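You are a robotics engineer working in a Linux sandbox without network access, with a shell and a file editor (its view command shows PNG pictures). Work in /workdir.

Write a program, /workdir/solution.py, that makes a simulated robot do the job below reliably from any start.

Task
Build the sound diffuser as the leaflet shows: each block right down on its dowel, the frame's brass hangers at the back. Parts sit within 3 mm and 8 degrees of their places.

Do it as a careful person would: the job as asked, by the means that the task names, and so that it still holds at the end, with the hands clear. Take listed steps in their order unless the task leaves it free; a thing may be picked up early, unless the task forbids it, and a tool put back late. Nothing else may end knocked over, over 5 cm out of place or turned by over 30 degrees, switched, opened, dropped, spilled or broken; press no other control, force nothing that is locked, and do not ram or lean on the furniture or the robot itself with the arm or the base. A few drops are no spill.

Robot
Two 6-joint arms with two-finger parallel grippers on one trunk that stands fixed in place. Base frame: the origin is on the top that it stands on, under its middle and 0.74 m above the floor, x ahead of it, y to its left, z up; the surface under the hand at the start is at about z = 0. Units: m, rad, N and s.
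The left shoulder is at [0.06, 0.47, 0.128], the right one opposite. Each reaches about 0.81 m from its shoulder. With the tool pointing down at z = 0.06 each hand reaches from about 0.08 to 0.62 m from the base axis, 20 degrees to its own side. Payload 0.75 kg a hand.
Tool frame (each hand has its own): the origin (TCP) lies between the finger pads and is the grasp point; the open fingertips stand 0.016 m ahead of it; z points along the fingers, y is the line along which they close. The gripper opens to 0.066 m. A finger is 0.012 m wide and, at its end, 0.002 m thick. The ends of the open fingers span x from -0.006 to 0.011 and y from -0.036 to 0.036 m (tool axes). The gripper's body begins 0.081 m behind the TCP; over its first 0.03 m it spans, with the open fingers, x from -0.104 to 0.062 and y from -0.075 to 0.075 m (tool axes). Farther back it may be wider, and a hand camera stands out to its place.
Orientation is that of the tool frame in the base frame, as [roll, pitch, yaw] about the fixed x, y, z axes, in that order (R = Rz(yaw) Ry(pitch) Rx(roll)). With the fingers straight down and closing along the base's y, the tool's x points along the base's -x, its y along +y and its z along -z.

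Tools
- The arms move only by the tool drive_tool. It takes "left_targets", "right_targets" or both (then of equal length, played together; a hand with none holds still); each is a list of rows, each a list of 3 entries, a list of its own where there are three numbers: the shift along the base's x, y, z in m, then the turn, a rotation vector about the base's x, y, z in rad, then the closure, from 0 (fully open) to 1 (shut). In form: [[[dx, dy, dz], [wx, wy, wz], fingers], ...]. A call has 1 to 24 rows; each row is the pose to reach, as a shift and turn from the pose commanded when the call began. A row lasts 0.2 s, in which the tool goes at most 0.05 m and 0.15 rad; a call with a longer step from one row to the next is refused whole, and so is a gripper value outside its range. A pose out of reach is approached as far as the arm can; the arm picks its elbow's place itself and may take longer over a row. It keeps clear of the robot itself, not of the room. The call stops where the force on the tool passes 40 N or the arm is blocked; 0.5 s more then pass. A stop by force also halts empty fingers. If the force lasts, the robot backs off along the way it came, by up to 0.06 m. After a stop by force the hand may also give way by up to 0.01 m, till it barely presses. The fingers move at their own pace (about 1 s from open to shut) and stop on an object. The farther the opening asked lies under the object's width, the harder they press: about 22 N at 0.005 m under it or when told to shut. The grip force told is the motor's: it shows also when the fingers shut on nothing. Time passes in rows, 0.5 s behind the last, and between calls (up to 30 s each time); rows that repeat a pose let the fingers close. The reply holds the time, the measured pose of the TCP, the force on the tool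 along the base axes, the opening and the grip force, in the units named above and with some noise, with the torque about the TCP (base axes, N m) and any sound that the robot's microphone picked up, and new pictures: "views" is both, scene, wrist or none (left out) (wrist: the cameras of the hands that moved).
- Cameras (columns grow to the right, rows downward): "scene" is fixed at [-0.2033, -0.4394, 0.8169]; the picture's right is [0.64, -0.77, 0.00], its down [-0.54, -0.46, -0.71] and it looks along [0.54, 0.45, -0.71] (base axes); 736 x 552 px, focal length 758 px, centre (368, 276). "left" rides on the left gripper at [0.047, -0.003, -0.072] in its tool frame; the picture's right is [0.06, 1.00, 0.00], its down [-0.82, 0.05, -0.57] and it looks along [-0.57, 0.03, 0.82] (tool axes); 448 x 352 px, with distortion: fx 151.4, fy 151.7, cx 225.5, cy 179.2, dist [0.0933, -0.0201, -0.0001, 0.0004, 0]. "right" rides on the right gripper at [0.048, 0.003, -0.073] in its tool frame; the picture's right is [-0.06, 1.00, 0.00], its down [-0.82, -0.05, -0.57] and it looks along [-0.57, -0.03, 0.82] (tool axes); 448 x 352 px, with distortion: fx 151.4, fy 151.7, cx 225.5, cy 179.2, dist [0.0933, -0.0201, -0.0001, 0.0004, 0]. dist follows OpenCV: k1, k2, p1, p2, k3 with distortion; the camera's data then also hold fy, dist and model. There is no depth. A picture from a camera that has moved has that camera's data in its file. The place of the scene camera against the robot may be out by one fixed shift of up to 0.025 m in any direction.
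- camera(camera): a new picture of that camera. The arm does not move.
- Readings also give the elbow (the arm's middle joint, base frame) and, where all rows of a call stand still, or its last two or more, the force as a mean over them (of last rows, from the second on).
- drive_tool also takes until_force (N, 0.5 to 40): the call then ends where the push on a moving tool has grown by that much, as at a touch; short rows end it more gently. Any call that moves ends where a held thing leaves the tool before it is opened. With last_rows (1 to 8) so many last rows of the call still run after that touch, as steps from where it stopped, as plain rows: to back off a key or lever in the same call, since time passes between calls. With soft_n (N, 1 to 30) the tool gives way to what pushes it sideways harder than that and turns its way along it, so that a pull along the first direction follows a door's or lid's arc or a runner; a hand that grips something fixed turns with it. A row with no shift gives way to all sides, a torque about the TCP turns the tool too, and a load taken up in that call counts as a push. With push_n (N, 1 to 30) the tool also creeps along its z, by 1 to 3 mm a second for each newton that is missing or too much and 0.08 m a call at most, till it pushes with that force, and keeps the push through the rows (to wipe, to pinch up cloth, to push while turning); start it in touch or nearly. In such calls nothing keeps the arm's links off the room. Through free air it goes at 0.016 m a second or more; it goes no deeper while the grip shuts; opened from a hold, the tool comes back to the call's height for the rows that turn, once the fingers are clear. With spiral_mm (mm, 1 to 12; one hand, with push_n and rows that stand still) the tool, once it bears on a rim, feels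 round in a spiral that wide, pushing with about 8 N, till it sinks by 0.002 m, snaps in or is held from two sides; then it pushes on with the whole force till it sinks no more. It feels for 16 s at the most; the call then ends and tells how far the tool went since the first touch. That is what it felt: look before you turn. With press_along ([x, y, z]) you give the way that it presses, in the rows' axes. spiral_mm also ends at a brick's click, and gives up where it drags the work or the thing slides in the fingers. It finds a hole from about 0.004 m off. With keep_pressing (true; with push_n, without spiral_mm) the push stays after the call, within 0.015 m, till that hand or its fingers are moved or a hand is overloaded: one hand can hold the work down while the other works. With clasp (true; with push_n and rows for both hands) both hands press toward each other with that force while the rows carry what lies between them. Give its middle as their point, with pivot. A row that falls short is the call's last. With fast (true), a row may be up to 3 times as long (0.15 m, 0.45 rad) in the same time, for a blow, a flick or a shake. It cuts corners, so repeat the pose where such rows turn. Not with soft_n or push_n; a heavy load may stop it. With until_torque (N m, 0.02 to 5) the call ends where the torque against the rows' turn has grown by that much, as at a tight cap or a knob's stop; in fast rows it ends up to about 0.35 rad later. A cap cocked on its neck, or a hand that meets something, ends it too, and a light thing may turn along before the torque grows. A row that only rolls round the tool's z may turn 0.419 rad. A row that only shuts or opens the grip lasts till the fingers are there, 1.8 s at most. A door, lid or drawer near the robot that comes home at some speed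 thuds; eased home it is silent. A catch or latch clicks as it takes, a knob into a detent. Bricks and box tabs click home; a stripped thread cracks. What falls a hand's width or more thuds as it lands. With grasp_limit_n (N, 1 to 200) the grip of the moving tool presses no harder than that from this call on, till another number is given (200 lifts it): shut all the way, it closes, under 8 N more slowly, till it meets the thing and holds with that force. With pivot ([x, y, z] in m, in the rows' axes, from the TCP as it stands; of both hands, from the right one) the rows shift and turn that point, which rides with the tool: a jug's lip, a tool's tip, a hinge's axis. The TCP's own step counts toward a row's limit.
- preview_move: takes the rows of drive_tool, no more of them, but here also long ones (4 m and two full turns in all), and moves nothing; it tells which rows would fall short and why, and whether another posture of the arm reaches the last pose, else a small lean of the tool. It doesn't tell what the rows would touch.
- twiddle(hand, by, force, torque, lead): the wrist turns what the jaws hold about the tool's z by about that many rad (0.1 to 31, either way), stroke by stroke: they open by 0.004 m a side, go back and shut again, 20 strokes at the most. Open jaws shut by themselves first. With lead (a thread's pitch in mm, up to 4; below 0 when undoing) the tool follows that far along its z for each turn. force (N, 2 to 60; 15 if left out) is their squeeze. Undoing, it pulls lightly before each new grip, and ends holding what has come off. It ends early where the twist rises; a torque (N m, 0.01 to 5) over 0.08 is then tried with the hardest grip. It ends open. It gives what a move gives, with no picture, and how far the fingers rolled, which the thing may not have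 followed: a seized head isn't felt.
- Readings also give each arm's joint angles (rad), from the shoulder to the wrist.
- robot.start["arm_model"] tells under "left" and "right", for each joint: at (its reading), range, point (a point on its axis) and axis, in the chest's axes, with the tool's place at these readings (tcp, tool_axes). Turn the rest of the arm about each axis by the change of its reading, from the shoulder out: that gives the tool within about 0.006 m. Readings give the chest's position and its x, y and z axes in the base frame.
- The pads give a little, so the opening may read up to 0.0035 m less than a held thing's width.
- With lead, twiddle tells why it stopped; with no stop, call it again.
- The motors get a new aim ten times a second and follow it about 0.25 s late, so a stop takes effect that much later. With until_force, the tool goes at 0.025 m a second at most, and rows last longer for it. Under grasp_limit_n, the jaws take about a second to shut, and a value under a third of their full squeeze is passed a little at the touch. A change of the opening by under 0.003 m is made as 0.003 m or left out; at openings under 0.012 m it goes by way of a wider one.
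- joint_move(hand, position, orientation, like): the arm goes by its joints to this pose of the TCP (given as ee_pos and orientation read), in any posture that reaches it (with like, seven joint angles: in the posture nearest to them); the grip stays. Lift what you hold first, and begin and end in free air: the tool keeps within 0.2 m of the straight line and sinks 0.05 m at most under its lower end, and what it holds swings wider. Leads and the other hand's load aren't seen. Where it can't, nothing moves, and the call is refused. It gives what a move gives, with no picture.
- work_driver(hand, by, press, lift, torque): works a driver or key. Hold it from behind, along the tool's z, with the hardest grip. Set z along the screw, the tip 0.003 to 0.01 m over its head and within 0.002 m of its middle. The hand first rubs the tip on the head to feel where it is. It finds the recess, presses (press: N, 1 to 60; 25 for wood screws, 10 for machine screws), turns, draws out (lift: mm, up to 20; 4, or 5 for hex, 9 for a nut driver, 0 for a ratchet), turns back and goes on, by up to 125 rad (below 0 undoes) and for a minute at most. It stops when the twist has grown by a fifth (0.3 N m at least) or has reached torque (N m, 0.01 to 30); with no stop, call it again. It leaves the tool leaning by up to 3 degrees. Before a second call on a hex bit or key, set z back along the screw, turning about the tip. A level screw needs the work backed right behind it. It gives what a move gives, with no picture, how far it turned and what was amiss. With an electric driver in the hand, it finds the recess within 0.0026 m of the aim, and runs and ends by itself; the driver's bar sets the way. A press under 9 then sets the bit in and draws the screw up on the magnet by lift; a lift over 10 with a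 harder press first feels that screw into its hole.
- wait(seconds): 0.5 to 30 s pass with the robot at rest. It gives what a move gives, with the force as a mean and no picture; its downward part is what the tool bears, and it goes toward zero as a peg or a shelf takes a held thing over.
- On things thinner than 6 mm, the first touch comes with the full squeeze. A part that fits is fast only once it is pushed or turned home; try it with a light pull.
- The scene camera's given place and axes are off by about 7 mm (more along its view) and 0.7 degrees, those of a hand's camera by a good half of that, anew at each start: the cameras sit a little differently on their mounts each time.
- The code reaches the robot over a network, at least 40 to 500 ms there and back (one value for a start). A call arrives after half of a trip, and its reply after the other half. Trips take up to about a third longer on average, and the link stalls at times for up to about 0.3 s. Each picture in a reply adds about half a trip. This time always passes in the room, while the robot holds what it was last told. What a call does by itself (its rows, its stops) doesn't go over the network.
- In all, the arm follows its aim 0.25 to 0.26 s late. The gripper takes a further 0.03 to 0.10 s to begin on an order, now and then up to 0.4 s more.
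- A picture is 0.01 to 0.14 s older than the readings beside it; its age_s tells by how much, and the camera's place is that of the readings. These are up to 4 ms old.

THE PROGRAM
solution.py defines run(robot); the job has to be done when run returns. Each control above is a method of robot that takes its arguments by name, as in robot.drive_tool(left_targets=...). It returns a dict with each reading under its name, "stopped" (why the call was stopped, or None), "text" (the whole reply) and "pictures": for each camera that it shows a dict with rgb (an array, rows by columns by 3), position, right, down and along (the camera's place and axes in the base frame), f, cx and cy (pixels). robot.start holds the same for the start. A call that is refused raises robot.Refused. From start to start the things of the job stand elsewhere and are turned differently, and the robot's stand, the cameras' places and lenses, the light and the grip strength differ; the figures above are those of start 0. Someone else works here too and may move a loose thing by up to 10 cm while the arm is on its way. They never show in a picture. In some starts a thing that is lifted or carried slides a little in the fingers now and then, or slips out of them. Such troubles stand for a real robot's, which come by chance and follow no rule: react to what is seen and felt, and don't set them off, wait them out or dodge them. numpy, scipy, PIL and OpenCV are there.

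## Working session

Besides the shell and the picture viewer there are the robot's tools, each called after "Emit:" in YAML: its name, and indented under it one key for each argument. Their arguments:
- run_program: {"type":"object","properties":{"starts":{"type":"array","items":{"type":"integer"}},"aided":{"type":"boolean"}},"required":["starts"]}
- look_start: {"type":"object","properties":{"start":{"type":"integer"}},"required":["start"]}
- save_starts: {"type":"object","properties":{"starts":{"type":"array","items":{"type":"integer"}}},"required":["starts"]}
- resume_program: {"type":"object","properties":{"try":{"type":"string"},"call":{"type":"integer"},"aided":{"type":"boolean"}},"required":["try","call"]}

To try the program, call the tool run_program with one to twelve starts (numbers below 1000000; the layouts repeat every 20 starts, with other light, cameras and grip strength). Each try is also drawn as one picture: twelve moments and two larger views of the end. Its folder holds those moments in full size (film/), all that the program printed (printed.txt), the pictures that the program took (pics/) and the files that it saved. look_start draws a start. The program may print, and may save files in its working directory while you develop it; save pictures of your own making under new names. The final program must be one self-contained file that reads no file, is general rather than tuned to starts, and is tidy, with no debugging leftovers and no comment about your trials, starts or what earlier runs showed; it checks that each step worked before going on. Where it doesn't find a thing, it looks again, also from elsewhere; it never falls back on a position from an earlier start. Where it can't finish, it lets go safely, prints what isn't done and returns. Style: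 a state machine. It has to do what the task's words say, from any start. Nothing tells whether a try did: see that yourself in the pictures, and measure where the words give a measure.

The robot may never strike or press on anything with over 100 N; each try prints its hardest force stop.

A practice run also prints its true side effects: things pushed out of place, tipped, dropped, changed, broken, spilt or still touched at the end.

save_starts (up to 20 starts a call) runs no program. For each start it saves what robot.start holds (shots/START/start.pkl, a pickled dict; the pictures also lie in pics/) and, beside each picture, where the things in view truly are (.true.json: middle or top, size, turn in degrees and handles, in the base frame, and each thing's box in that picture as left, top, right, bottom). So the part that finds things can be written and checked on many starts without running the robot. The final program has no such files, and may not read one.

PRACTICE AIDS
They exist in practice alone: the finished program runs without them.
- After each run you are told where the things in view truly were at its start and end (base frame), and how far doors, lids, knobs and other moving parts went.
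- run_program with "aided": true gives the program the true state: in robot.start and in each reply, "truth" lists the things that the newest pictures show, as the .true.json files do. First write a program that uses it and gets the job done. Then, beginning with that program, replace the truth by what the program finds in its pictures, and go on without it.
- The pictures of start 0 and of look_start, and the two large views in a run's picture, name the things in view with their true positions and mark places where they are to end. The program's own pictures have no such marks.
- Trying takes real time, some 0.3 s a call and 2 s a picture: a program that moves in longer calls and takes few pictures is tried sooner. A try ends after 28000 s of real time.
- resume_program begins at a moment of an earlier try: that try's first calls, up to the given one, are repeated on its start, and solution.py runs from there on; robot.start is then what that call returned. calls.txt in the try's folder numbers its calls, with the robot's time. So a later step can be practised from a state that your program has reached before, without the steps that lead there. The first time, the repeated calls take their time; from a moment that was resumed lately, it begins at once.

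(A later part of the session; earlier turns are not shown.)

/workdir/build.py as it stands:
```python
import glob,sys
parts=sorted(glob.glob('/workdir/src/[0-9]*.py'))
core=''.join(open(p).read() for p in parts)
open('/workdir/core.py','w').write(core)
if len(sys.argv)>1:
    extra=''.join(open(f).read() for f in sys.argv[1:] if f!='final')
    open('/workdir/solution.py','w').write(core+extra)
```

Emit:
run_program:
  starts: [5010,5011,5012,5013,5014,5015,5016,5017,5018,5019]
  aided: false

```text
start 5010: the program ran to its end; ended at 711 s after 343 calls; force stops 0; side effects: none; picture: runs/039_start5010/film.png
truly, at the start (base frame, m): diffuser frame middle [0.288, 0.112, 0.016], turned 97.0 degrees; extra long block middle [0.391, 0.461, 0.057], turned -86.0 degrees; extra long block middle [0.392, -0.095, 0.057], turned -94.0 degrees; extra long block middle [0.394, 0.392, 0.057], turned -84.0 degrees; long block middle [0.396, -0.165, 0.044], turned -94.0 degrees; long block middle [0.397, 0.321, 0.044], turned -91.0 degrees; extra long block middle [0.397, -0.233, 0.057], turned -90.0 degrees; medium block middle [0.32, 0.456, 0.032], turned -90.0 degrees; long block middle [0.323, -0.096, 0.044], turned -91.0 degrees; long block middle [0.323, 0.385, 0.044], turned -92.0 degrees; medium block middle [0.323, -0.168, 0.032], turned -94.0 degrees; medium block middle [0.329, 0.316, 0.032], turned -83.0 degrees; medium block middle [0.326, -0.237, 0.032], turned -86.0 degrees; medium block middle [0.248, 0.45, 0.032], turned -91.0 degrees; short block middle [0.254, -0.098, 0.019], turned -90.0 degrees; short block middle [0.252, 0.382, 0.019], turned -83.0 degrees
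truly, at the end (base frame, m): diffuser frame middle [0.311, 0.117, 0.016], turned -90.0 degrees; extra long block middle [0.338, 0.215, 0.068], turned -89.0 degrees; extra long block middle [0.338, 0.059, 0.068], turned -90.0 degrees; extra long block middle [0.259, 0.176, 0.068], turned -91.0 degrees; long block middle [0.259, 0.098, 0.055], turned -90.0 degrees; long block middle [0.337, 0.137, 0.055], turned -90.0 degrees; extra long block middle [0.299, 0.137, 0.068], turned 0.0 degrees; medium block middle [0.338, 0.177, 0.043], turned -89.0 degrees; long block middle [0.299, 0.02, 0.055], turned -90.0 degrees; long block middle [0.299, 0.177, 0.055], turned -90.0 degrees; medium block middle [0.338, 0.019, 0.043], turned 0.0 degrees; medium block middle [0.299, 0.098, 0.043], turned -180.0 degrees; medium block middle [0.259, 0.058, 0.043], turned 0.0 degrees; medium block middle [0.259, 0.216, 0.043], turned -90.0 degrees; short block middle [0.259, 0.019, 0.03], turned 0.0 degrees; short block middle [0.298, 0.215, 0.03], turned -180.0 degrees
The diffuser is built.

start 5011: the program ran to its end; ended at 782 s after 329 calls; force stops 0; side effects: none; picture: runs/039_start5011/film.png
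truly, at the start (base frame, m): diffuser frame middle [0.31, 0.113, 0.016], turned -96.0 degrees; extra long block middle [0.402, 0.461, 0.057], turned -89.0 degrees; extra long block middle [0.395, -0.097, 0.057], turned -94.0 degrees; extra long block middle [0.401, 0.392, 0.057], turned -87.0 degrees; long block middle [0.398, -0.167, 0.044], turned -94.0 degrees; long block middle [0.399, 0.32, 0.044], turned -95.0 degrees; extra long block middle [0.399, -0.235, 0.057], turned -90.0 degrees; medium block middle [0.331, 0.46, 0.032], turned -93.0 degrees; long block middle [0.326, -0.098, 0.044], turned -91.0 degrees; long block middle [0.33, 0.389, 0.044], turned -96.0 degrees; medium block middle [0.325, -0.17, 0.032], turned -94.0 degrees; medium block middle [0.331, 0.319, 0.032], turned -86.0 degrees; medium block middle [0.328, -0.239, 0.032], turned -86.0 degrees; medium block middle [0.258, 0.458, 0.032], turned -94.0 degrees; short block middle [0.262, -0.089, 0.019], turned 39.0 degrees; short block middle [0.259, 0.39, 0.019], turned -86.0 degrees
truly, at the end (base frame, m): diffuser frame middle [0.31, 0.113, 0.016], turned -96.0 degrees; extra long block middle [0.264, 0.176, 0.068], turned -97.0 degrees; extra long block middle [0.331, 0.052, 0.068], turned -96.0 degrees; extra long block middle [0.346, 0.208, 0.068], turned -95.0 degrees; long block middle [0.257, 0.099, 0.055], turned -95.0 degrees; long block middle [0.338, 0.129, 0.055], turned -95.0 degrees; extra long block middle [0.299, 0.133, 0.068], turned -6.0 degrees; medium block middle [0.296, 0.094, 0.043], turned 175.0 degrees; long block middle [0.288, 0.017, 0.055], turned -96.0 degrees; long block middle [0.303, 0.173, 0.055], turned -96.0 degrees; medium block middle [0.327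, 0.012, 0.043], turned -6.0 degrees; medium block middle [0.342, 0.168, 0.043], turned -96.0 degrees; medium block middle [0.253, 0.059, 0.043], turned -5.0 degrees; medium block middle [0.268, 0.215, 0.043], turned -96.0 degrees; short block middle [0.335, 0.091, 0.03], turned 85.0 degrees; short block middle [0.307, 0.211, 0.03], turned 174.0 degrees
The diffuser is built.

start 5012: the program ran to its end; ended at 732 s after 310 calls; force stops 0; side effects: none; picture: runs/039_start5012/film.png
truly, at the start (base frame, m): diffuser frame middle [0.33, 0.06, 0.016], turned -90.0 degrees; extra long block middle [0.394, 0.397, 0.057], turned -88.0 degrees; extra long block middle [0.4, -0.144, 0.057], turned -99.0 degrees; extra long block middle [0.394, 0.328, 0.057], turned -87.0 degrees; long block middle [0.398, -0.213, 0.044], turned -99.0 degrees; long block middle [0.393, 0.257, 0.044], turned -94.0 degrees; extra long block middle [0.392, -0.281, 0.057], turned -96.0 degrees; medium block middle [0.324, 0.395, 0.032], turned -92.0 degrees; long block middle [0.332, -0.138, 0.044], turned -96.0 degrees; long block middle [0.323, 0.325, 0.044], turned -95.0 degrees; medium block middle [0.325, -0.21, 0.032], turned -99.0 degrees; medium block middle [0.325, 0.255, 0.032], turned -86.0 degrees; medium block middle [0.321, -0.279, 0.032], turned -91.0 degrees; medium block middle [0.251, 0.393, 0.032], turned -94.0 degrees; short block middle [0.262, -0.134, 0.019], turned -95.0 degrees; short block middle [0.252, 0.325, 0.019], turned -85.0 degrees
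truly, at the end (base frame, m): diffuser frame middle [0.33, 0.06, 0.016], turned -90.0 degrees; extra long block middle [0.278, 0.118, 0.068], turned -91.0 degrees; extra long block middle [0.317, 0.08, 0.068], turned -90.0 degrees; extra long block middle [0.357, 0.158, 0.068], turned -90.0 degrees; long block middle [0.278, 0.04, 0.055], turned -90.0 degrees; long block middle [0.357, 0.079, 0.055], turned -90.0 degrees; extra long block middle [0.356, 0.001, 0.068], turned -1.0 degrees; medium block middle [0.357, 0.118, 0.043], turned -90.0 degrees; long block middle [0.317, -0.038, 0.055], turned -90.0 degrees; long block middle [0.317, 0.119, 0.055], turned -90.0 degrees; medium block middle [0.278, 0.001, 0.043], turned -90.0 degrees; medium block middle [0.317, 0.04, 0.043], turned 180.0 degrees; medium block middle [0.356, -0.038, 0.043], turned 0.0 degrees; medium block middle [0.278, 0.158, 0.043], turned -90.0 degrees; short block middle [0.357, 0.041, 0.03], turned 0.0 degrees; short block middle [0.317, 0.158, 0.03], turned -180.0 degrees
Setback: the block is not where it seemed to be
The diffuser is built.

start 5013: the program ran to its end; ended at 689 s after 316 calls; force stops 0; side effects: none; picture: runs/039_start5013/film.png
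truly, at the start (base frame, m): diffuser frame middle [0.26, 0.127, 0.016], turned -100.0 degrees; extra long block middle [0.348, 0.478, 0.057], turned -89.0 degrees; extra long block middle [0.347, -0.079, 0.057], turned -94.0 degrees; extra long block middle [0.347, 0.409, 0.057], turned -88.0 degrees; long block middle [0.351, -0.148, 0.044], turned -94.0 degrees; long block middle [0.345, 0.337, 0.044], turned -95.0 degrees; extra long block middle [0.352, -0.217, 0.057], turned -90.0 degrees; medium block middle [0.278, 0.477, 0.032], turned -93.0 degrees; long block middle [0.278, -0.08, 0.044], turned -91.0 degrees; long block middle [0.276, 0.406, 0.044], turned -96.0 degrees; medium block middle [0.278, -0.152, 0.032], turned -94.0 degrees; medium block middle [0.277, 0.336, 0.032], turned -86.0 degrees; medium block middle [0.281, -0.221, 0.032], turned -85.0 degrees; medium block middle [0.205, 0.476, 0.032], turned -94.0 degrees; short block middle [0.208, -0.082, 0.019], turned -90.0 degrees; short block middle [0.205, 0.408, 0.019], turned -86.0 degrees
truly, at the end (base frame, m): diffuser frame middle [0.261, 0.127, 0.016], turned -100.0 degrees; extra long block middle [0.22, 0.194, 0.068], turned -101.0 degrees; extra long block middle [0.276, 0.064, 0.068], turned -101.0 degrees; extra long block middle [0.304, 0.218, 0.068], turned -101.0 degrees; long block middle [0.206, 0.117, 0.055], turned -100.0 degrees; long block middle [0.29, 0.141, 0.055], turned 80.0 degrees; extra long block middle [0.252, 0.149, 0.068], turned 170.0 degrees; medium block middle [0.244, 0.11, 0.043], turned 170.0 degrees; long block middle [0.23, 0.033, 0.055], turned -101.0 degrees; long block middle [0.259, 0.187, 0.055], turned -101.0 degrees; medium block middle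 [0.269, 0.025, 0.043], turned -10.0 degrees; medium block middle [0.297, 0.18, 0.043], turned -100.0 degrees; medium block middle [0.198, 0.078, 0.043], turned -10.0 degrees; medium block middle [0.227, 0.233, 0.043], turned -101.0 degrees; short block middle [0.191, 0.04, 0.03], turned -10.0 degrees; short block middle [0.265, 0.225, 0.03], turned 170.0 degrees
The diffuser is built.

start 5014: the program ran to its end; ended at 784 s after 366 calls; force stops 0; side effects: none; picture: runs/039_start5014/film.png
truly, at the start (base frame, m): diffuser frame middle [0.28, 0.06, 0.016], turned -90.0 degrees; extra long block middle [0.348, 0.405, 0.057], turned -87.0 degrees; extra long block middle [0.352, -0.142, 0.057], turned -99.0 degrees; extra long block middle [0.35, 0.336, 0.057], turned -85.0 degrees; long block middle [0.35, -0.211, 0.044], turned -99.0 degrees; long block middle [0.351, 0.265, 0.044], turned -92.0 degrees; extra long block middle [0.346, -0.28, 0.057], turned -95.0 degrees; medium block middle [0.277, 0.401, 0.032], turned -91.0 degrees; long block middle [0.283, -0.137, 0.044], turned -96.0 degrees; long block middle [0.279, 0.33, 0.044], turned -94.0 degrees; medium block middle [0.277, -0.209, 0.032], turned -99.0 degrees; medium block middle [0.283, 0.261, 0.032], turned -84.0 degrees; medium block middle [0.275, -0.278, 0.032], turned -90.0 degrees; medium block middle [0.205, 0.397, 0.032], turned -92.0 degrees; short block middle [0.214, -0.134, 0.019], turned -95.0 degrees; short block middle [0.208, 0.329, 0.019], turned -84.0 degrees
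truly, at the end (base frame, m): diffuser frame middle [0.28, 0.06, 0.016], turned -90.0 degrees; extra long block middle [0.306, 0.158, 0.068], turned -90.0 degrees; extra long block middle [0.267, 0.08, 0.068], turned -90.0 degrees; extra long block middle [0.228, 0.119, 0.068], turned -90.0 degrees; long block middle [0.228, 0.04, 0.055], turned -90.0 degrees; long block middle [0.307, 0.079, 0.055], turned -90.0 degrees; extra long block middle [0.306, 0.001, 0.068], turned 0.0 degrees; medium block middle [0.306, 0.119, 0.043], turned 180.0 degrees; long block middle [0.267, -0.038, 0.055], turned -90.0 degrees; long block middle [0.267, 0.119, 0.055], turned -90.0 degrees; medium block middle [0.228, 0.001, 0.043], turned -89.0 degrees; medium block middle [0.267, 0.04, 0.043], turned -180.0 degrees; medium block middle [0.306, -0.038, 0.043], turned 0.0 degrees; medium block middle [0.228, 0.158, 0.043], turned -91.0 degrees; short block middle [0.267, 0.002, 0.03], turned 0.0 degrees; short block middle [0.267, 0.158, 0.03], turned 180.0 degrees
Setback: the right arm was stopped: stopped in row 10 (right hand): the held thing left the tool; the commanded pose is now the measured one
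Setback: the left arm finds no way
Setback: the left arm finds no way
Setback: the left arm finds no way
The diffuser is built.

start 5015: the program ran to its end; ended at 713 s after 337 calls; force stops 0; side effects: none; picture: runs/039_start5015/film.png
truly, at the start (base frame, m): diffuser frame middle [0.319, 0.103, 0.016], turned -93.0 degrees; extra long block middle [0.402, 0.461, 0.057], turned -89.0 degrees; extra long block middle [0.399, -0.101, 0.057], turned -95.0 degrees; extra long block middle [0.401, 0.392, 0.057], turned -87.0 degrees; long block middle [0.402, -0.17, 0.044], turned -95.0 degrees; long block middle [0.399, 0.32, 0.044], turned -95.0 degrees; extra long block middle [0.401, -0.238, 0.057], turned -92.0 degrees; medium block middle [0.331, 0.459, 0.032], turned -93.0 degrees; long block middle [0.331, -0.1, 0.044], turned -93.0 degrees; long block middle [0.33, 0.389, 0.044], turned -96.0 degrees; medium block middle [0.337, -0.161, 0.032], turned -129.0 degrees; medium block middle [0.33, 0.306, 0.032], turned 113.0 degrees; medium block middle [0.338, -0.227, 0.032], turned 29.0 degrees; medium block middle [0.258, 0.458, 0.032], turned -94.0 degrees; short block middle [0.261, -0.1, 0.019], turned -91.0 degrees; short block middle [0.259, 0.39, 0.019], turned -86.0 degrees
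truly, at the end (base frame, m): diffuser frame middle [0.319, 0.103, 0.016], turned -93.0 degrees; extra long block middle [0.27, 0.165, 0.068], turned -91.0 degrees; extra long block middle [0.342, 0.044, 0.068], turned -93.0 degrees; extra long block middle [0.35, 0.2, 0.068], turned -93.0 degrees; long block middle [0.266, 0.087, 0.055], turned -93.0 degrees; long block middle [0.346, 0.121, 0.055], turned -93.0 degrees; extra long block middle [0.307, 0.124, 0.068], turned -3.0 degrees; medium block middle [0.305, 0.084, 0.043], turned -93.0 degrees; long block middle [0.301, 0.007, 0.055], turned -93.0 degrees; long block middle [0.309, 0.163, 0.055], turned -93.0 degrees; medium block middle [0.34, 0.004, 0.043], turned 177.0 degrees; medium block middle [0.348, 0.161, 0.043], turned 87.0 degrees; medium block middle [0.264, 0.047, 0.043], turned 87.0 degrees; medium block middle [0.272, 0.204, 0.043], turned -93.0 degrees; short block middle [0.303, 0.046, 0.03], turned -3.0 degrees; short block middle [0.311, 0.202, 0.03], turned 178.0 degrees
Setback: the left arm was stopped: stopped in row 4 (left hand): the held thing left the tool; the commanded pose is now the measured one
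The diffuser is built.

start 5016: the program ran to its end; ended at 506 s after 204 calls; force stops 4, the hardest at 44 N; side effects: none; picture: runs/039_start5016/film.png
truly, at the start (base frame, m): diffuser frame middle [0.261, 0.051, 0.016], turned -85.0 degrees; extra long block middle [0.334, 0.396, 0.057], turned -88.0 degrees; extra long block middle [0.349, -0.15, 0.057], turned -95.0 degrees; extra long block middle [0.335, 0.327, 0.057], turned -86.0 degrees; long block middle [0.352, -0.22, 0.044], turned -95.0 degrees; long block middle [0.335, 0.256, 0.044], turned -94.0 degrees; extra long block middle [0.34, -0.283, 0.057], turned -52.0 degrees; medium block middle [0.264, 0.393, 0.032], turned -92.0 degrees; long block middle [0.273, -0.139, 0.044], turned 14.0 degrees; long block middle [0.264, 0.323, 0.044], turned -95.0 degrees; medium block middle [0.279, -0.222, 0.032], turned -95.0 degrees; medium block middle [0.257, 0.241, 0.032], turned -129.0 degrees; medium block middle [0.28, -0.29, 0.032], turned -87.0 degrees; medium block middle [0.191, 0.391, 0.032], turned -93.0 degrees; short block middle [0.211, -0.15, 0.019], turned -91.0 degrees; short block middle [0.193, 0.322, 0.019], turned -85.0 degrees
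truly, at the end (base frame, m): diffuser frame middle [0.268, 0.074, 0.016], turned -84.0 degrees; extra long block middle [0.334, 0.396, 0.057], turned -88.0 degrees; extra long block middle [0.349, -0.15, 0.057], turned -95.0 degrees; extra long block middle [0.335, 0.327, 0.057], turned -86.0 degrees; long block middle [0.352, -0.22, 0.044], turned -95.0 degrees; long block middle [0.335, 0.256, 0.044], turned -94.0 degrees; extra long block middle [0.34, -0.283, 0.057], turned -52.0 degrees; medium block middle [0.264, 0.393, 0.032], turned -92.0 degrees; long block middle [0.273, -0.139, 0.044], turned 14.0 degrees; long block middle [0.264, 0.323, 0.044], turned -95.0 degrees; medium block middle [0.279, -0.222, 0.032], turned -95.0 degrees; medium block middle [0.257, 0.241, 0.032], turned -129.0 degrees; medium block middle [0.28, -0.29, 0.032], turned -87.0 degrees; medium block middle [0.191, 0.391, 0.032], turned -93.0 degrees; short block middle [0.455, -0.277, 0.015], turned 0.0 degrees; short block middle [0.193, 0.322, 0.019], turned -85.0 degrees
Setback: the block sticks on its dowel
Setback: the block sticks on its dowel
Setback: the block sticks on its dowel
Setback: the right arm was stopped: stopped in row 6 (right hand): the force on the tool passed its limit at 44 N (the readings are from after the stop); the commanded pose is now the measured one
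Setback: the block sticks on its dowel
Setback: the block sticks on its dowel
Setback: the block sticks on its dowel
Setback: the right arm was stopped: stopped in row 6 (right hand): the force on the tool passed its limit at 44 N (the readings are from after the stop); the commanded pose is now the measured one
Setback: the block sticks on its dowel
Setback: the right arm was stopped: stopped in row 6 (right hand): the force on the tool passed its limit at 44 N (the readings are from after the stop); the commanded pose is now the measured one
Setback: the block sticks on its dowel
Setback: the right arm was stopped: stopped in row 6 (right hand): the force on the tool passed its limit at 40 N (the readings are from after the stop); the commanded pose is now the measured one
Setback: the block sticks on its dowel
Setback: the block sticks on its dowel
Setback: the block sticks on its dowel
Not done: 5 of the short blocks.
Not done: 5 of the medium blocks.
Not done: 4 of the long blocks.
Not done: 4 of the extra long blocks.
The diffuser has not passed the last look.

start 5017: the program ran to its end; ended at 662 s after 328 calls; force stops 0; side effects: none; picture: runs/039_start5017/film.png
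truly, at the start (base frame, m): diffuser frame middle [0.323, 0.112, 0.016], turned -86.0 degrees; extra long block middle [0.39, 0.456, 0.057], turned -86.0 degrees; extra long block middle [0.399, -0.1, 0.057], turned -95.0 degrees; extra long block middle [0.393, 0.387, 0.057], turned -85.0 degrees; long block middle [0.402, -0.17, 0.044], turned -95.0 degrees; long block middle [0.394, 0.315, 0.044], turned -92.0 degrees; extra long block middle [0.401, -0.238, 0.057], turned -92.0 degrees; medium block middle [0.32, 0.451, 0.032], turned -90.0 degrees; long block middle [0.331, -0.099, 0.044], turned -93.0 degrees; long block middle [0.322, 0.38, 0.044], turned -93.0 degrees; medium block middle [0.329, -0.172, 0.032], turned -95.0 degrees; medium block middle [0.337, 0.301, 0.032], turned 63.0 degrees; medium block middle [0.33, -0.24, 0.032], turned -87.0 degrees; medium block middle [0.247, 0.447, 0.032], turned -92.0 degrees; short block middle [0.261, -0.1, 0.019], turned -91.0 degrees; short block middle [0.251, 0.379, 0.019], turned -83.0 degrees
truly, at the end (base frame, m): diffuser frame middle [0.323, 0.112, 0.016], turned -86.0 degrees; extra long block middle [0.343, 0.211, 0.068], turned -86.0 degrees; extra long block middle [0.353, 0.055, 0.068], turned -86.0 degrees; extra long block middle [0.267, 0.167, 0.068], turned -86.0 degrees; long block middle [0.272, 0.089, 0.055], turned -86.0 degrees; long block middle [0.348, 0.133, 0.055], turned -86.0 degrees; extra long block middle [0.308, 0.13, 0.068], turned 4.0 degrees; medium block middle [0.345, 0.172, 0.043], turned -176.0 degrees; long block middle [0.316, 0.014, 0.055], turned -86.0 degrees; long block middle [0.306, 0.17, 0.055], turned -87.0 degrees; medium block middle [0.356, 0.015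, 0.043], turned 4.0 degrees; medium block middle [0.311, 0.091, 0.043], turned 4.0 degrees; medium block middle [0.274, 0.049, 0.043], turned 4.0 degrees; medium block middle [0.264, 0.206, 0.043], turned -86.0 degrees; short block middle [0.269, 0.128, 0.03], turned 3.0 degrees; short block middle [0.303, 0.209, 0.03], turned -176.0 degrees
Setback: the block is not where it seemed to be
The diffuser is built.

start 5018: the program ran to its end; ended at 737 s after 319 calls; force stops 0; side effects: none; picture: runs/039_start5018/film.png
truly, at the start (base frame, m): diffuser frame middle [0.329, 0.104, 0.016], turned -83.0 degrees; extra long block middle [0.402, 0.461, 0.057], turned -89.0 degrees; extra long block middle [0.393, -0.1, 0.057], turned -96.0 degrees; extra long block middle [0.401, 0.392, 0.057], turned -87.0 degrees; long block middle [0.395, -0.17, 0.044], turned -96.0 degrees; long block middle [0.399, 0.32, 0.044], turned -95.0 degrees; extra long block middle [0.393, -0.238, 0.057], turned -93.0 degrees; medium block middle [0.331, 0.459, 0.032], turned -93.0 degrees; long block middle [0.325, -0.098, 0.044], turned -93.0 degrees; long block middle [0.33, 0.389, 0.044], turned -96.0 degrees; medium block middle [0.322, -0.17, 0.032], turned -96.0 degrees; medium block middle [0.341, 0.308, 0.032], turned -21.0 degrees; medium block middle [0.322, -0.239, 0.032], turned -88.0 degrees; medium block middle [0.258, 0.458, 0.032], turned -94.0 degrees; short block middle [0.255, -0.097, 0.019], turned -92.0 degrees; short block middle [0.259, 0.39, 0.019], turned -86.0 degrees
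truly, at the end (base frame, m): diffuser frame middle [0.329, 0.104, 0.016], turned -83.0 degrees; extra long block middle [0.27, 0.156, 0.068], turned -83.0 degrees; extra long block middle [0.314, 0.122, 0.068], turned -83.0 degrees; extra long block middle [0.343, 0.205, 0.068], turned -172.0 degrees; long block middle [0.28, 0.078, 0.055], turned -84.0 degrees; long block middle [0.352, 0.127, 0.055], turned -83.0 degrees; extra long block middle [0.363, 0.05, 0.068], turned 7.0 degrees; medium block middle [0.348, 0.166, 0.043], turned -173.0 degrees; long block middle [0.329, 0.006, 0.055], turned -83.0 degrees; long block middle [0.309, 0.161, 0.055], turned -83.0 degrees; medium block middle [0.368, 0.01, 0.043], turned -83.0 degrees; medium block middle [0.319, 0.083, 0.043], turned -82.0 degrees; medium block middle [0.285, 0.039, 0.043], turned 7.0 degrees; medium block middle [0.265, 0.195, 0.043], turned -83.0 degrees; short block middle [0.275, 0.117, 0.03], turned 7.0 degrees; short block middle [0.304, 0.2, 0.03], turned -172.0 degrees
Setback: the left arm was stopped: stopped in row 8 (left hand): the held thing left the tool; the commanded pose is now the measured one
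The diffuser is built.

start 5019: the program ran to its end; ended at 655 s after 324 calls; force stops 0; side effects: none; picture: runs/039_start5019/film.png
truly, at the start (base frame, m): diffuser frame middle [0.302, 0.108, 0.016], turned -90.0 degrees; extra long block middle [0.394, 0.464, 0.057], turned -88.0 degrees; extra long block middle [0.4, -0.104, 0.057], turned -96.0 degrees; extra long block middle [0.395, 0.395, 0.057], turned -86.0 degrees; long block middle [0.401, -0.174, 0.044], turned -96.0 degrees; long block middle [0.395, 0.324, 0.044], turned -93.0 degrees; extra long block middle [0.399, -0.242, 0.057], turned -93.0 degrees; medium block middle [0.323, 0.461, 0.032], turned -92.0 degrees; long block middle [0.331, -0.102, 0.044], turned -94.0 degrees; long block middle [0.324, 0.39, 0.044], turned -94.0 degrees; medium block middle [0.328, -0.174, 0.032], turned -96.0 degrees; medium block middle [0.327, 0.321, 0.032], turned -85.0 degrees; medium block middle [0.328, -0.243, 0.032], turned -88.0 degrees; medium block middle [0.25, 0.458, 0.032], turned -93.0 degrees; short block middle [0.262, -0.101, 0.019], turned -92.0 degrees; short block middle [0.253, 0.39, 0.019], turned -85.0 degrees
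truly, at the end (base frame, m): diffuser frame middle [0.302, 0.108, 0.016], turned -90.0 degrees; extra long block middle [0.328, 0.206, 0.068], turned -90.0 degrees; extra long block middle [0.289, 0.128, 0.068], turned -89.0 degrees; extra long block middle [0.25, 0.167, 0.068], turned -90.0 degrees; long block middle [0.25, 0.089, 0.055], turned -89.0 degrees; long block middle [0.328, 0.128, 0.055], turned -90.0 degrees; extra long block middle [0.329, 0.05, 0.068], turned 0.0 degrees; medium block middle [0.328, 0.167, 0.043], turned -179.0 degrees; long block middle [0.29, 0.01, 0.055], turned -89.0 degrees; long block middle [0.289, 0.167, 0.055], turned -90.0 degrees; medium block middle [0.329, 0.01, 0.043], turned 0.0 degrees; medium block middle [0.289, 0.088, 0.043], turned -179.0 degrees; medium block middle [0.25, 0.049, 0.043], turned 0.0 degrees; medium block middle [0.249, 0.206, 0.043], turned -90.0 degrees; short block middle [0.329, 0.089, 0.03], turned 1.0 degrees; short block middle [0.288, 0.206, 0.03], turned -179.0 degrees
The diffuser is built.
```

View /workdir/runs/039_start5016/film.png

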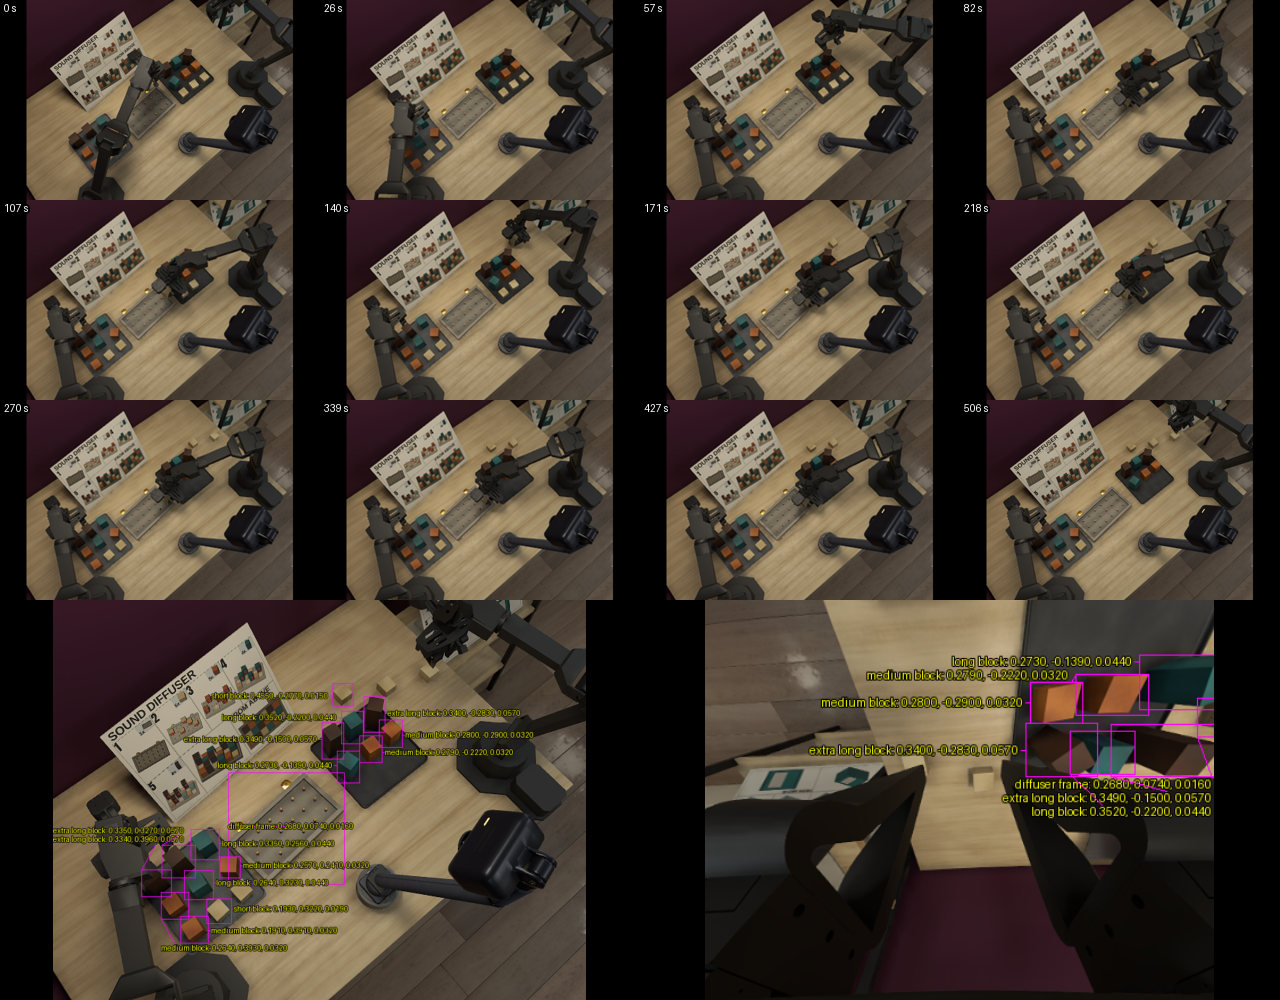

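```bash
cd /workdir && head -70 runs/039_start5016/calls.txt | cut -c1-150; ls runs/039_start5016/pics | head -80 | grep png | tr '\n' ' '; echo; cat dev.py; cat cfg0.py; cat rp.py
```

```text
1 1.8 s drive_tool
2 4.8 s drive_tool
3 7.0 s drive_tool
4 10.4 s drive_tool
5 13.7 s drive_tool
6 18.9 s drive_tool
7 20.9 s drive_tool
8 23.6 s drive_tool
9 25.8 s drive_tool
10 29.8 s drive_tool
11 35.4 s drive_tool
12 40.0 s drive_tool
13 43.4 s drive_tool
14 47.7 s drive_tool
15 49.6 s drive_tool
16 51.7 s drive_tool
17 54.5 s drive_tool
18 56.8 s drive_tool
19 59.7 s drive_tool
20 61.4 s drive_tool
21 63.0 s drive_tool
22 64.3 s drive_tool
23 65.7 s drive_tool
24 69.8 s drive_tool
25 71.8 s drive_tool
26 73.4 s drive_tool
27 74.4 s drive_tool
28 76.2 s drive_tool
29 78.0 s drive_tool
30 80.2 s drive_tool
31 82.4 s drive_tool
32 84.8 s drive_tool
33 88.7 s drive_tool
34 93.9 s drive_tool
35 96.4 s drive_tool
36 98.4 s drive_tool
37 100.2 s drive_tool
38 102.3 s drive_tool
39 104.5 s drive_tool
40 107.4 s drive_tool
41 111.3 s drive_tool
42 116.4 s drive_tool
43 118.9 s drive_tool
44 120.8 s drive_tool
45 122.0 s drive_tool
46 123.8 s drive_tool
47 125.6 s drive_tool
48 127.8 s drive_tool
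49 130.0 s drive_tool
50 132.3 s drive_tool
51 137.2 s drive_tool
52 139.0 s drive_tool
53 140.4 s drive_tool
54 142.2 s drive_tool
55 143.2 s drive_tool
56 144.8 s drive_tool
57 149.6 s drive_tool
58 151.3 s drive_tool
59 152.9 s drive_tool
60 154.7 s drive_tool
61 156.1 s drive_tool
62 160.6 s drive_tool
63 162.6 s drive_tool
64 164.8 s drive_tool
65 166.6 s drive_tool
66 168.8 s drive_tool
67 171.0 s drive_tool
68 173.1 s drive_tool
69 177.0 s drive_tool
70 182.3 s drive_tool
000_left.png 000_right.png 000_scene.png 001_left.png 002_left.png 003_left.png 005_left.png 006_left.png 008_left.png 010_left.png 011_left.png 012_left.png 014_left.png 015_right.png 017_right.png 018_right.png 020_right.png 021_right.png 023_right.png 024_right.png 025_right.png 027_right.png 028_right.png 029_right.png 032_right.png 033_right.png 035_right.png 040_right.png 041_right.png 042_right.png 045_right.png 047_right.png 049_right.png 051_right.png 053_right.png 054_right.png 057_right.png 058_right.png 060_right.png 065_right.png 


# ================================================================ development only
import pickle, time, os, sys, traceback, copy
np.set_printoptions(suppress=True, linewidth=200, precision=2)
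LOGF = open('log.txt', 'w')
def note(*a): print(*a, file=LOGF, flush=True)
def mm(g): return '[%s|%s]' % (' '.join('%.1f' % x for x in g[:3] * 1e3), ' '.join('%.1f' % x for x in g[3:] / DEG))
def draw(pic, found, sc=2, text=''):
    im = cv2.resize(np.clip(255 * (pic.rgb[:, :, ::-1] / 255) ** .75, 0, 255).astype(np.uint8), None, fx=sc, fy=sc, interpolation=cv2.INTER_CUBIC)
    for e in found:
        ok = (e.strengths * (abs(e.offsets) < 1)).max(1) > .25
        for u, o in zip(e.pixels, ok): cv2.circle(im, tuple(int(round((a + .5) * sc - .5)) for a in u), 1, (0, 255, 0) if o else (0, 0, 255), -1)
        u = e.pixels.mean(0) * sc; cv2.putText(im, '%d' % (100 * e.match()), (int(u[0]) - 10, int(u[1])), 0, .45, (255, 255, 255), 1)
    cv2.putText(im, text, (im.shape[1] - 60, im.shape[0] - 8), 0, .6, (0, 255, 255), 1)
    return im
def dump_state(job):
    import io
    def enc(o, memo):
        if isinstance(o, (Thing, Arm, Model, Ground)):
            if id(o) in memo: return memo[id(o)]
            r = memo[id(o)] = {'__cls__': type(o).__name__}
            r.update({k: enc(v, memo) for k, v in vars(o).items() if k not in ('edges', 'dowel')}); return r
        if isinstance(o, list): return [enc(x, memo) for x in o]
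        if isinstance(o, dict): return {k: enc(v, memo) for k, v in o.items()}
        return o
    return enc({k: v for k, v in vars(job).items() if k not in ('robot', 'picture', 'limit')}, {})
def load_state(job, data):
    def dec(o, memo):
        if isinstance(o, dict) and '__cls__' in o:
            if id(o) in memo: return memo[id(o)]
            c = globals()[o['__cls__']]
            r = memo[id(o)] = Block(o['kind']) if c is Block else c() if c in (Frame, Ground) else c.__new__(c)
            vars(r).update({k: dec(v, memo) for k, v in o.items() if k != '__cls__' and (k != 'boxes' or c is Fixture)}); return r
        if isinstance(o, list): return [dec(x, memo) for x in o]
        if isinstance(o, dict): return {k: dec(v, memo) for k, v in o.items()}
        return o
    vars(job).update(dec(data, {}))
class Tap:
    def __init__(s, robot, replay=(), base=0):
        s.robot, s.calls, s.replay, s.base = robot, [], list(replay), base
        s.start = s.replay.pop(0) if s.replay else robot.start
        s.last = s.start; s.Refused = getattr(robot, 'Refused', KeyError)
    def __getattr__(s, name):
        def call(**k):
            r = s.replay.pop(0)[2] if s.replay else getattr(s.robot, name)(**k)
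            s.calls.append((name, k, r)); s.last = r
            return r
        return call
class Dev(Job):
    limit = 99
    save = True
    def n(s): return len(s.robot.calls) + s.robot.base
    def take_in(s, reply):
        super().take_in(reply)
        if s.stopped: note('   STOPPED', s.n(), s.stopped)
        t = reply.get('text', '')
        if 'sound' in t or 'heard' in t: note('   SOUND', s.n(), [l for l in t.split('\n') if 'sound' in l or 'heard' in l])
    def follow(s, paths, *a, **k):
        try: super().follow(paths, *a, **k)
        finally:
            if paths:
                arm, end = s.arm, paths[-1][-1]
                note('   %d t%.0f %s at %s err %s F %s op %.1f%s' % (s.n(), s.robot.last['time_s'], arm.name[0], (arm.pose[:3, 3] * 1e3).round().astype(int), mm(gap(arm.pose, arm.true_chain(end)[0])), arm.force, arm.opening * 1e3, '' if k.get('free', True) else ' C'))
    def watch(s):
        arm = s.arm; cam = arm.camera; b = s.load; before = b.local if b else None; fr = s.frame.pose
        f = super().watch()
        g = gap(arm.camera, cam)
        lab = lambda t: 'g' if t is arm else 'F' if t is s.frame else ('*' if t is s.block else '') + ('SMLX' if t.parent is s.frame else 'smlx')[t.kind]
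        note('   %d WATCH cam %s fr %s %s %s' % (s.n(), mm(g), (gap(s.frame.pose, fr)[:2] * 1e3).round(1), '%.0f' % (100 * (s.frame.match or 0)), ' '.join('%s%d' % (lab(e.thing), 100 * e.match()) for e in f)), 'held ' + mm(gap(b.local, before)) if b else '')
        s.sample(f)
        if s.save: cv2.imwrite('o_%03d.jpg' % s.n(), draw(s.picture, f, 2, str(s.n())), [1, 80])
        return f
    def examine(s, block, place):
        note('   EXAMINE', NAMES[block.kind], (place * 1e3).round()); super().examine(block, place)
        if block.local is not None:
            b, s.block = s.block, block; note('   FOUND', (block.middle * 1e3).round(), 'axis', block.pose[:3, 2]); s.truth(); s.block = b
    def read_hole(s, block):
        r = super().read_hole(block); note('      hole', NAMES[block.kind], [shows_hole(s.model, s.picture, e) for e in (block.pose, block.flipped(block.pose))], r); return r
    def sample(s, found):
        pic = s.picture; eye = pic.camera[:3, 3]; raw = cv2.GaussianBlur(pic.rgb, (0, 0), 1) + 4
        for e in found:
            if isinstance(e.thing, Block) and e.match() > .5:
                pts, nrm, _ = e.thing.marks()[1]; pts = carry(e.thing.pose, pts); nrm = nrm @ e.thing.pose[:3, :3].T
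                px, ok = pic.project(pts); ok &= (pic.at(pic.covered, px) == 0) & (cast(s.model.things, eye, pts)[0] > .99) & ((unit(eye - pts) * nrm).sum(1) * .008 * 151 / length(eye - pts) > 2.5)
                r = np.log(pic.at(raw, px[ok]) / s.arm.table)
                COLS.append(np.c_[np.full(ok.sum(), e.thing.kind), nrm[ok, 2], r[:, 0] - r[:, 1], r[:, 2] - r[:, 1], np.exp(r[:, 1]), pic.at(pic.colours, px[ok], e.thing.kind)])
    def misfit(s, *a):
        g = super().misfit(*a); note('      misfit', mm(g), 'aim', np.round(np.array(a) * 1e3, 1)); return g
    def truth(s):
        T = s.robot.last.get('truth') or []
        fr = [t for t in T if 'frame' in t['name']]
        if not fr or s.block is None or s.block.local is None: return
        off = carry(s.frame.pose, np.array([0, .0129, 0])) - fr[0]['centre']; off[2] = 0
        c = [t for t in T if t['name'] == NAMES[s.block.kind] + ' block']
        if c:
            t = min(c, key=lambda t: length(s.block.middle - off - t['centre']))
            note('   truth', t['centre'], 'yaw', t['yaw'], 'tilt', t['tilt'], 'est-true', ((s.block.middle - off - t['centre']) * 1e3).round(1), 'frame', fr[0]['centre'], fr[0]['yaw'])
def traced(name):
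    def state(s):
        note('== %s call %d t %.0f real %.0f cpu %.0f' % (name, s.n(), s.robot.last['time_s'], time.time() - T0, time.process_time()))
        if s.save and name in ('choose', 'recover', 'search', 'bring'): pickle.dump((name, dump_state(s)), open('ck_%03d_%s.pkl' % (s.n(), name), 'wb'))
        if name == 'choose' and len(s.frame.seated) >= s.limit: return s.finish
        try:
            nxt = getattr(Job, name)(s)
        except Setback as e:
            note('   SETBACK', name, e); raise
        except Exception:
            note(traceback.format_exc()); raise
        if name == 'choose' and nxt.__name__ in ('approach', 'shove'):
            note('   plan', s.arm.name, NAMES[s.block.kind], (s.block.place * 1e3).round(), '->', s.cell or (s.spot[:3, 3] * 1e3).round(), 'lean %.0f' % ((np.pi - tilt_of(s.held)) / DEG), 'tip %.1f' % (1e3 * (s.block.length - carry(inverse(s.held), np.array([.01, 0, .0175]))[2])))
        elif name in ('survey', 'search'):
            note('   lost', len(s.model.lost), 'frame', s.frame.place * 1e3, yaw_of(s.frame.pose) / DEG, 'fixtures', [f.place * 1e3 for f in s.model.fixtures[3:]])
        elif name in ('grasp', 'press', 'release'): s.truth()
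        if name == 'press':
            note('   HOME', s.arm.name[0], s.block.kind, s.cell, 'tool-axes', (s.arm.pose[:3, :3].T @ gap(s.block.pose, s.goal())[:3] * 1e3).round(1), mm(gap(s.block.pose, s.goal())))
        if name == 'release' and s.cell:
            g = gap(s.block.pose, s.cell_pose(s.cell)); g[3:] = np.r_[np.cross(UP, s.block.pose[:3, 2])[:2], wrapped(yaw_of(s.block.pose) - yaw_of(s.frame.pose), np.pi / 2)]
            note('   SEATED', s.cell, mm(g))
        return nxt
    state.__name__ = name
    setattr(Dev, name, state)
for name in 'survey search choose approach grasp bring insert press set_down release recover inspect turn_frame lower_frame stow let_go finish shove'.split():
    if hasattr(Job, name): traced(name)
T0 = time.time(); COLS = []
RESUME = None
LIMIT = 99
JOB = Dev
def resume(tap, path):
    name, data = pickle.load(open(path, 'rb'))
    job = JOB.__new__(JOB); job.fruitless = job.fumbles = 0; job.inspected = False; job.robot = tap; job.picture = None; load_state(job, data)
    for a in job.arms:
        if hasattr(a, 'dead_ends'): a.dead_ends = [d for d in a.dead_ends if len(d) == 3]
        else: a.dead_ends = []; a.limits = a.limits + (0.1, -0.1); a.limits[3] = (-2.5, 2.5); a.limits[4, 0] = .14
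    tap.base = int(os.path.basename(path).split('_')[1])
    def once():
        del job.survey
        return getattr(job, name)
    job.survey = once
    return job
def run(robot):
    tap = Tap(robot); job = resume(tap, RESUME) if RESUME else JOB(tap); job.limit = LIMIT
    try:
        job.run()
    except Exception:
        note(traceback.format_exc()); print(traceback.format_exc()[-600:])
    finally:
        pickle.dump([tap.start] + tap.calls, open('calls.pkl', 'wb'))
        if COLS: np.save('cols.npy', np.vstack(COLS))
        print('seated', len(job.frame.seated), 'calls', len(tap.calls))

# offline replay: rp.py RUN [checkpoint]  (logs and overlays go to v/)
import sys,pickle,os,glob
os.chdir('/workdir/v')
exec(open('/workdir/core.py').read()+open('/workdir/dev.py').read())
d='/workdir/runs/'+sys.argv[1]
calls=pickle.load(open(d+'/calls.pkl','rb'))
if len(sys.argv)>2:
    n=int(sys.argv[2].split('_')[1]); first=int(sorted(glob.glob(d+'/ck_*'))[0].split('ck_')[1].split('_')[0]) if 'arm_model' not in calls[0] else 0
    k=n-first; last=int(sys.argv[3])-first if len(sys.argv)>3 else 10**6
    tap=Tap(None,[calls[k][2] if k else calls[0]]+calls[k+1:last+1]); job=resume(tap,d+'/'+sys.argv[2]+'.pkl')
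else:
    tap=Tap(None,calls); job=Dev(tap)
try: job.run()
except AttributeError as e: print('end',e) if 'NoneType' in str(e) and 'drive_tool' in str(e) else traceback.print_exc()
```

```bash
cd /workdir && python3 - <<'E'
from PIL import Image,ImageDraw
fs=['015','025','027','028','029','032','033','035','040']
im=Image.new('RGB',(672*3,528*3))
for k,f in enumerate(fs):
    p=Image.open('runs/039_start5016/pics/%s_right.png'%f).convert('RGB').resize((672,528),Image.LANCZOS)
    ImageDraw.Draw(p).text((4,4),f,fill=(255,0,0)); im.paste(p,(k%3*672,k//3*528))
im.save('m.png')
E
cat > cfg_lim1.py <<'E'
LIMIT = 2
PATIENCE = 3
E
python3 build.py dev.py cfg_lim1.py
```

```text
(no output)
```

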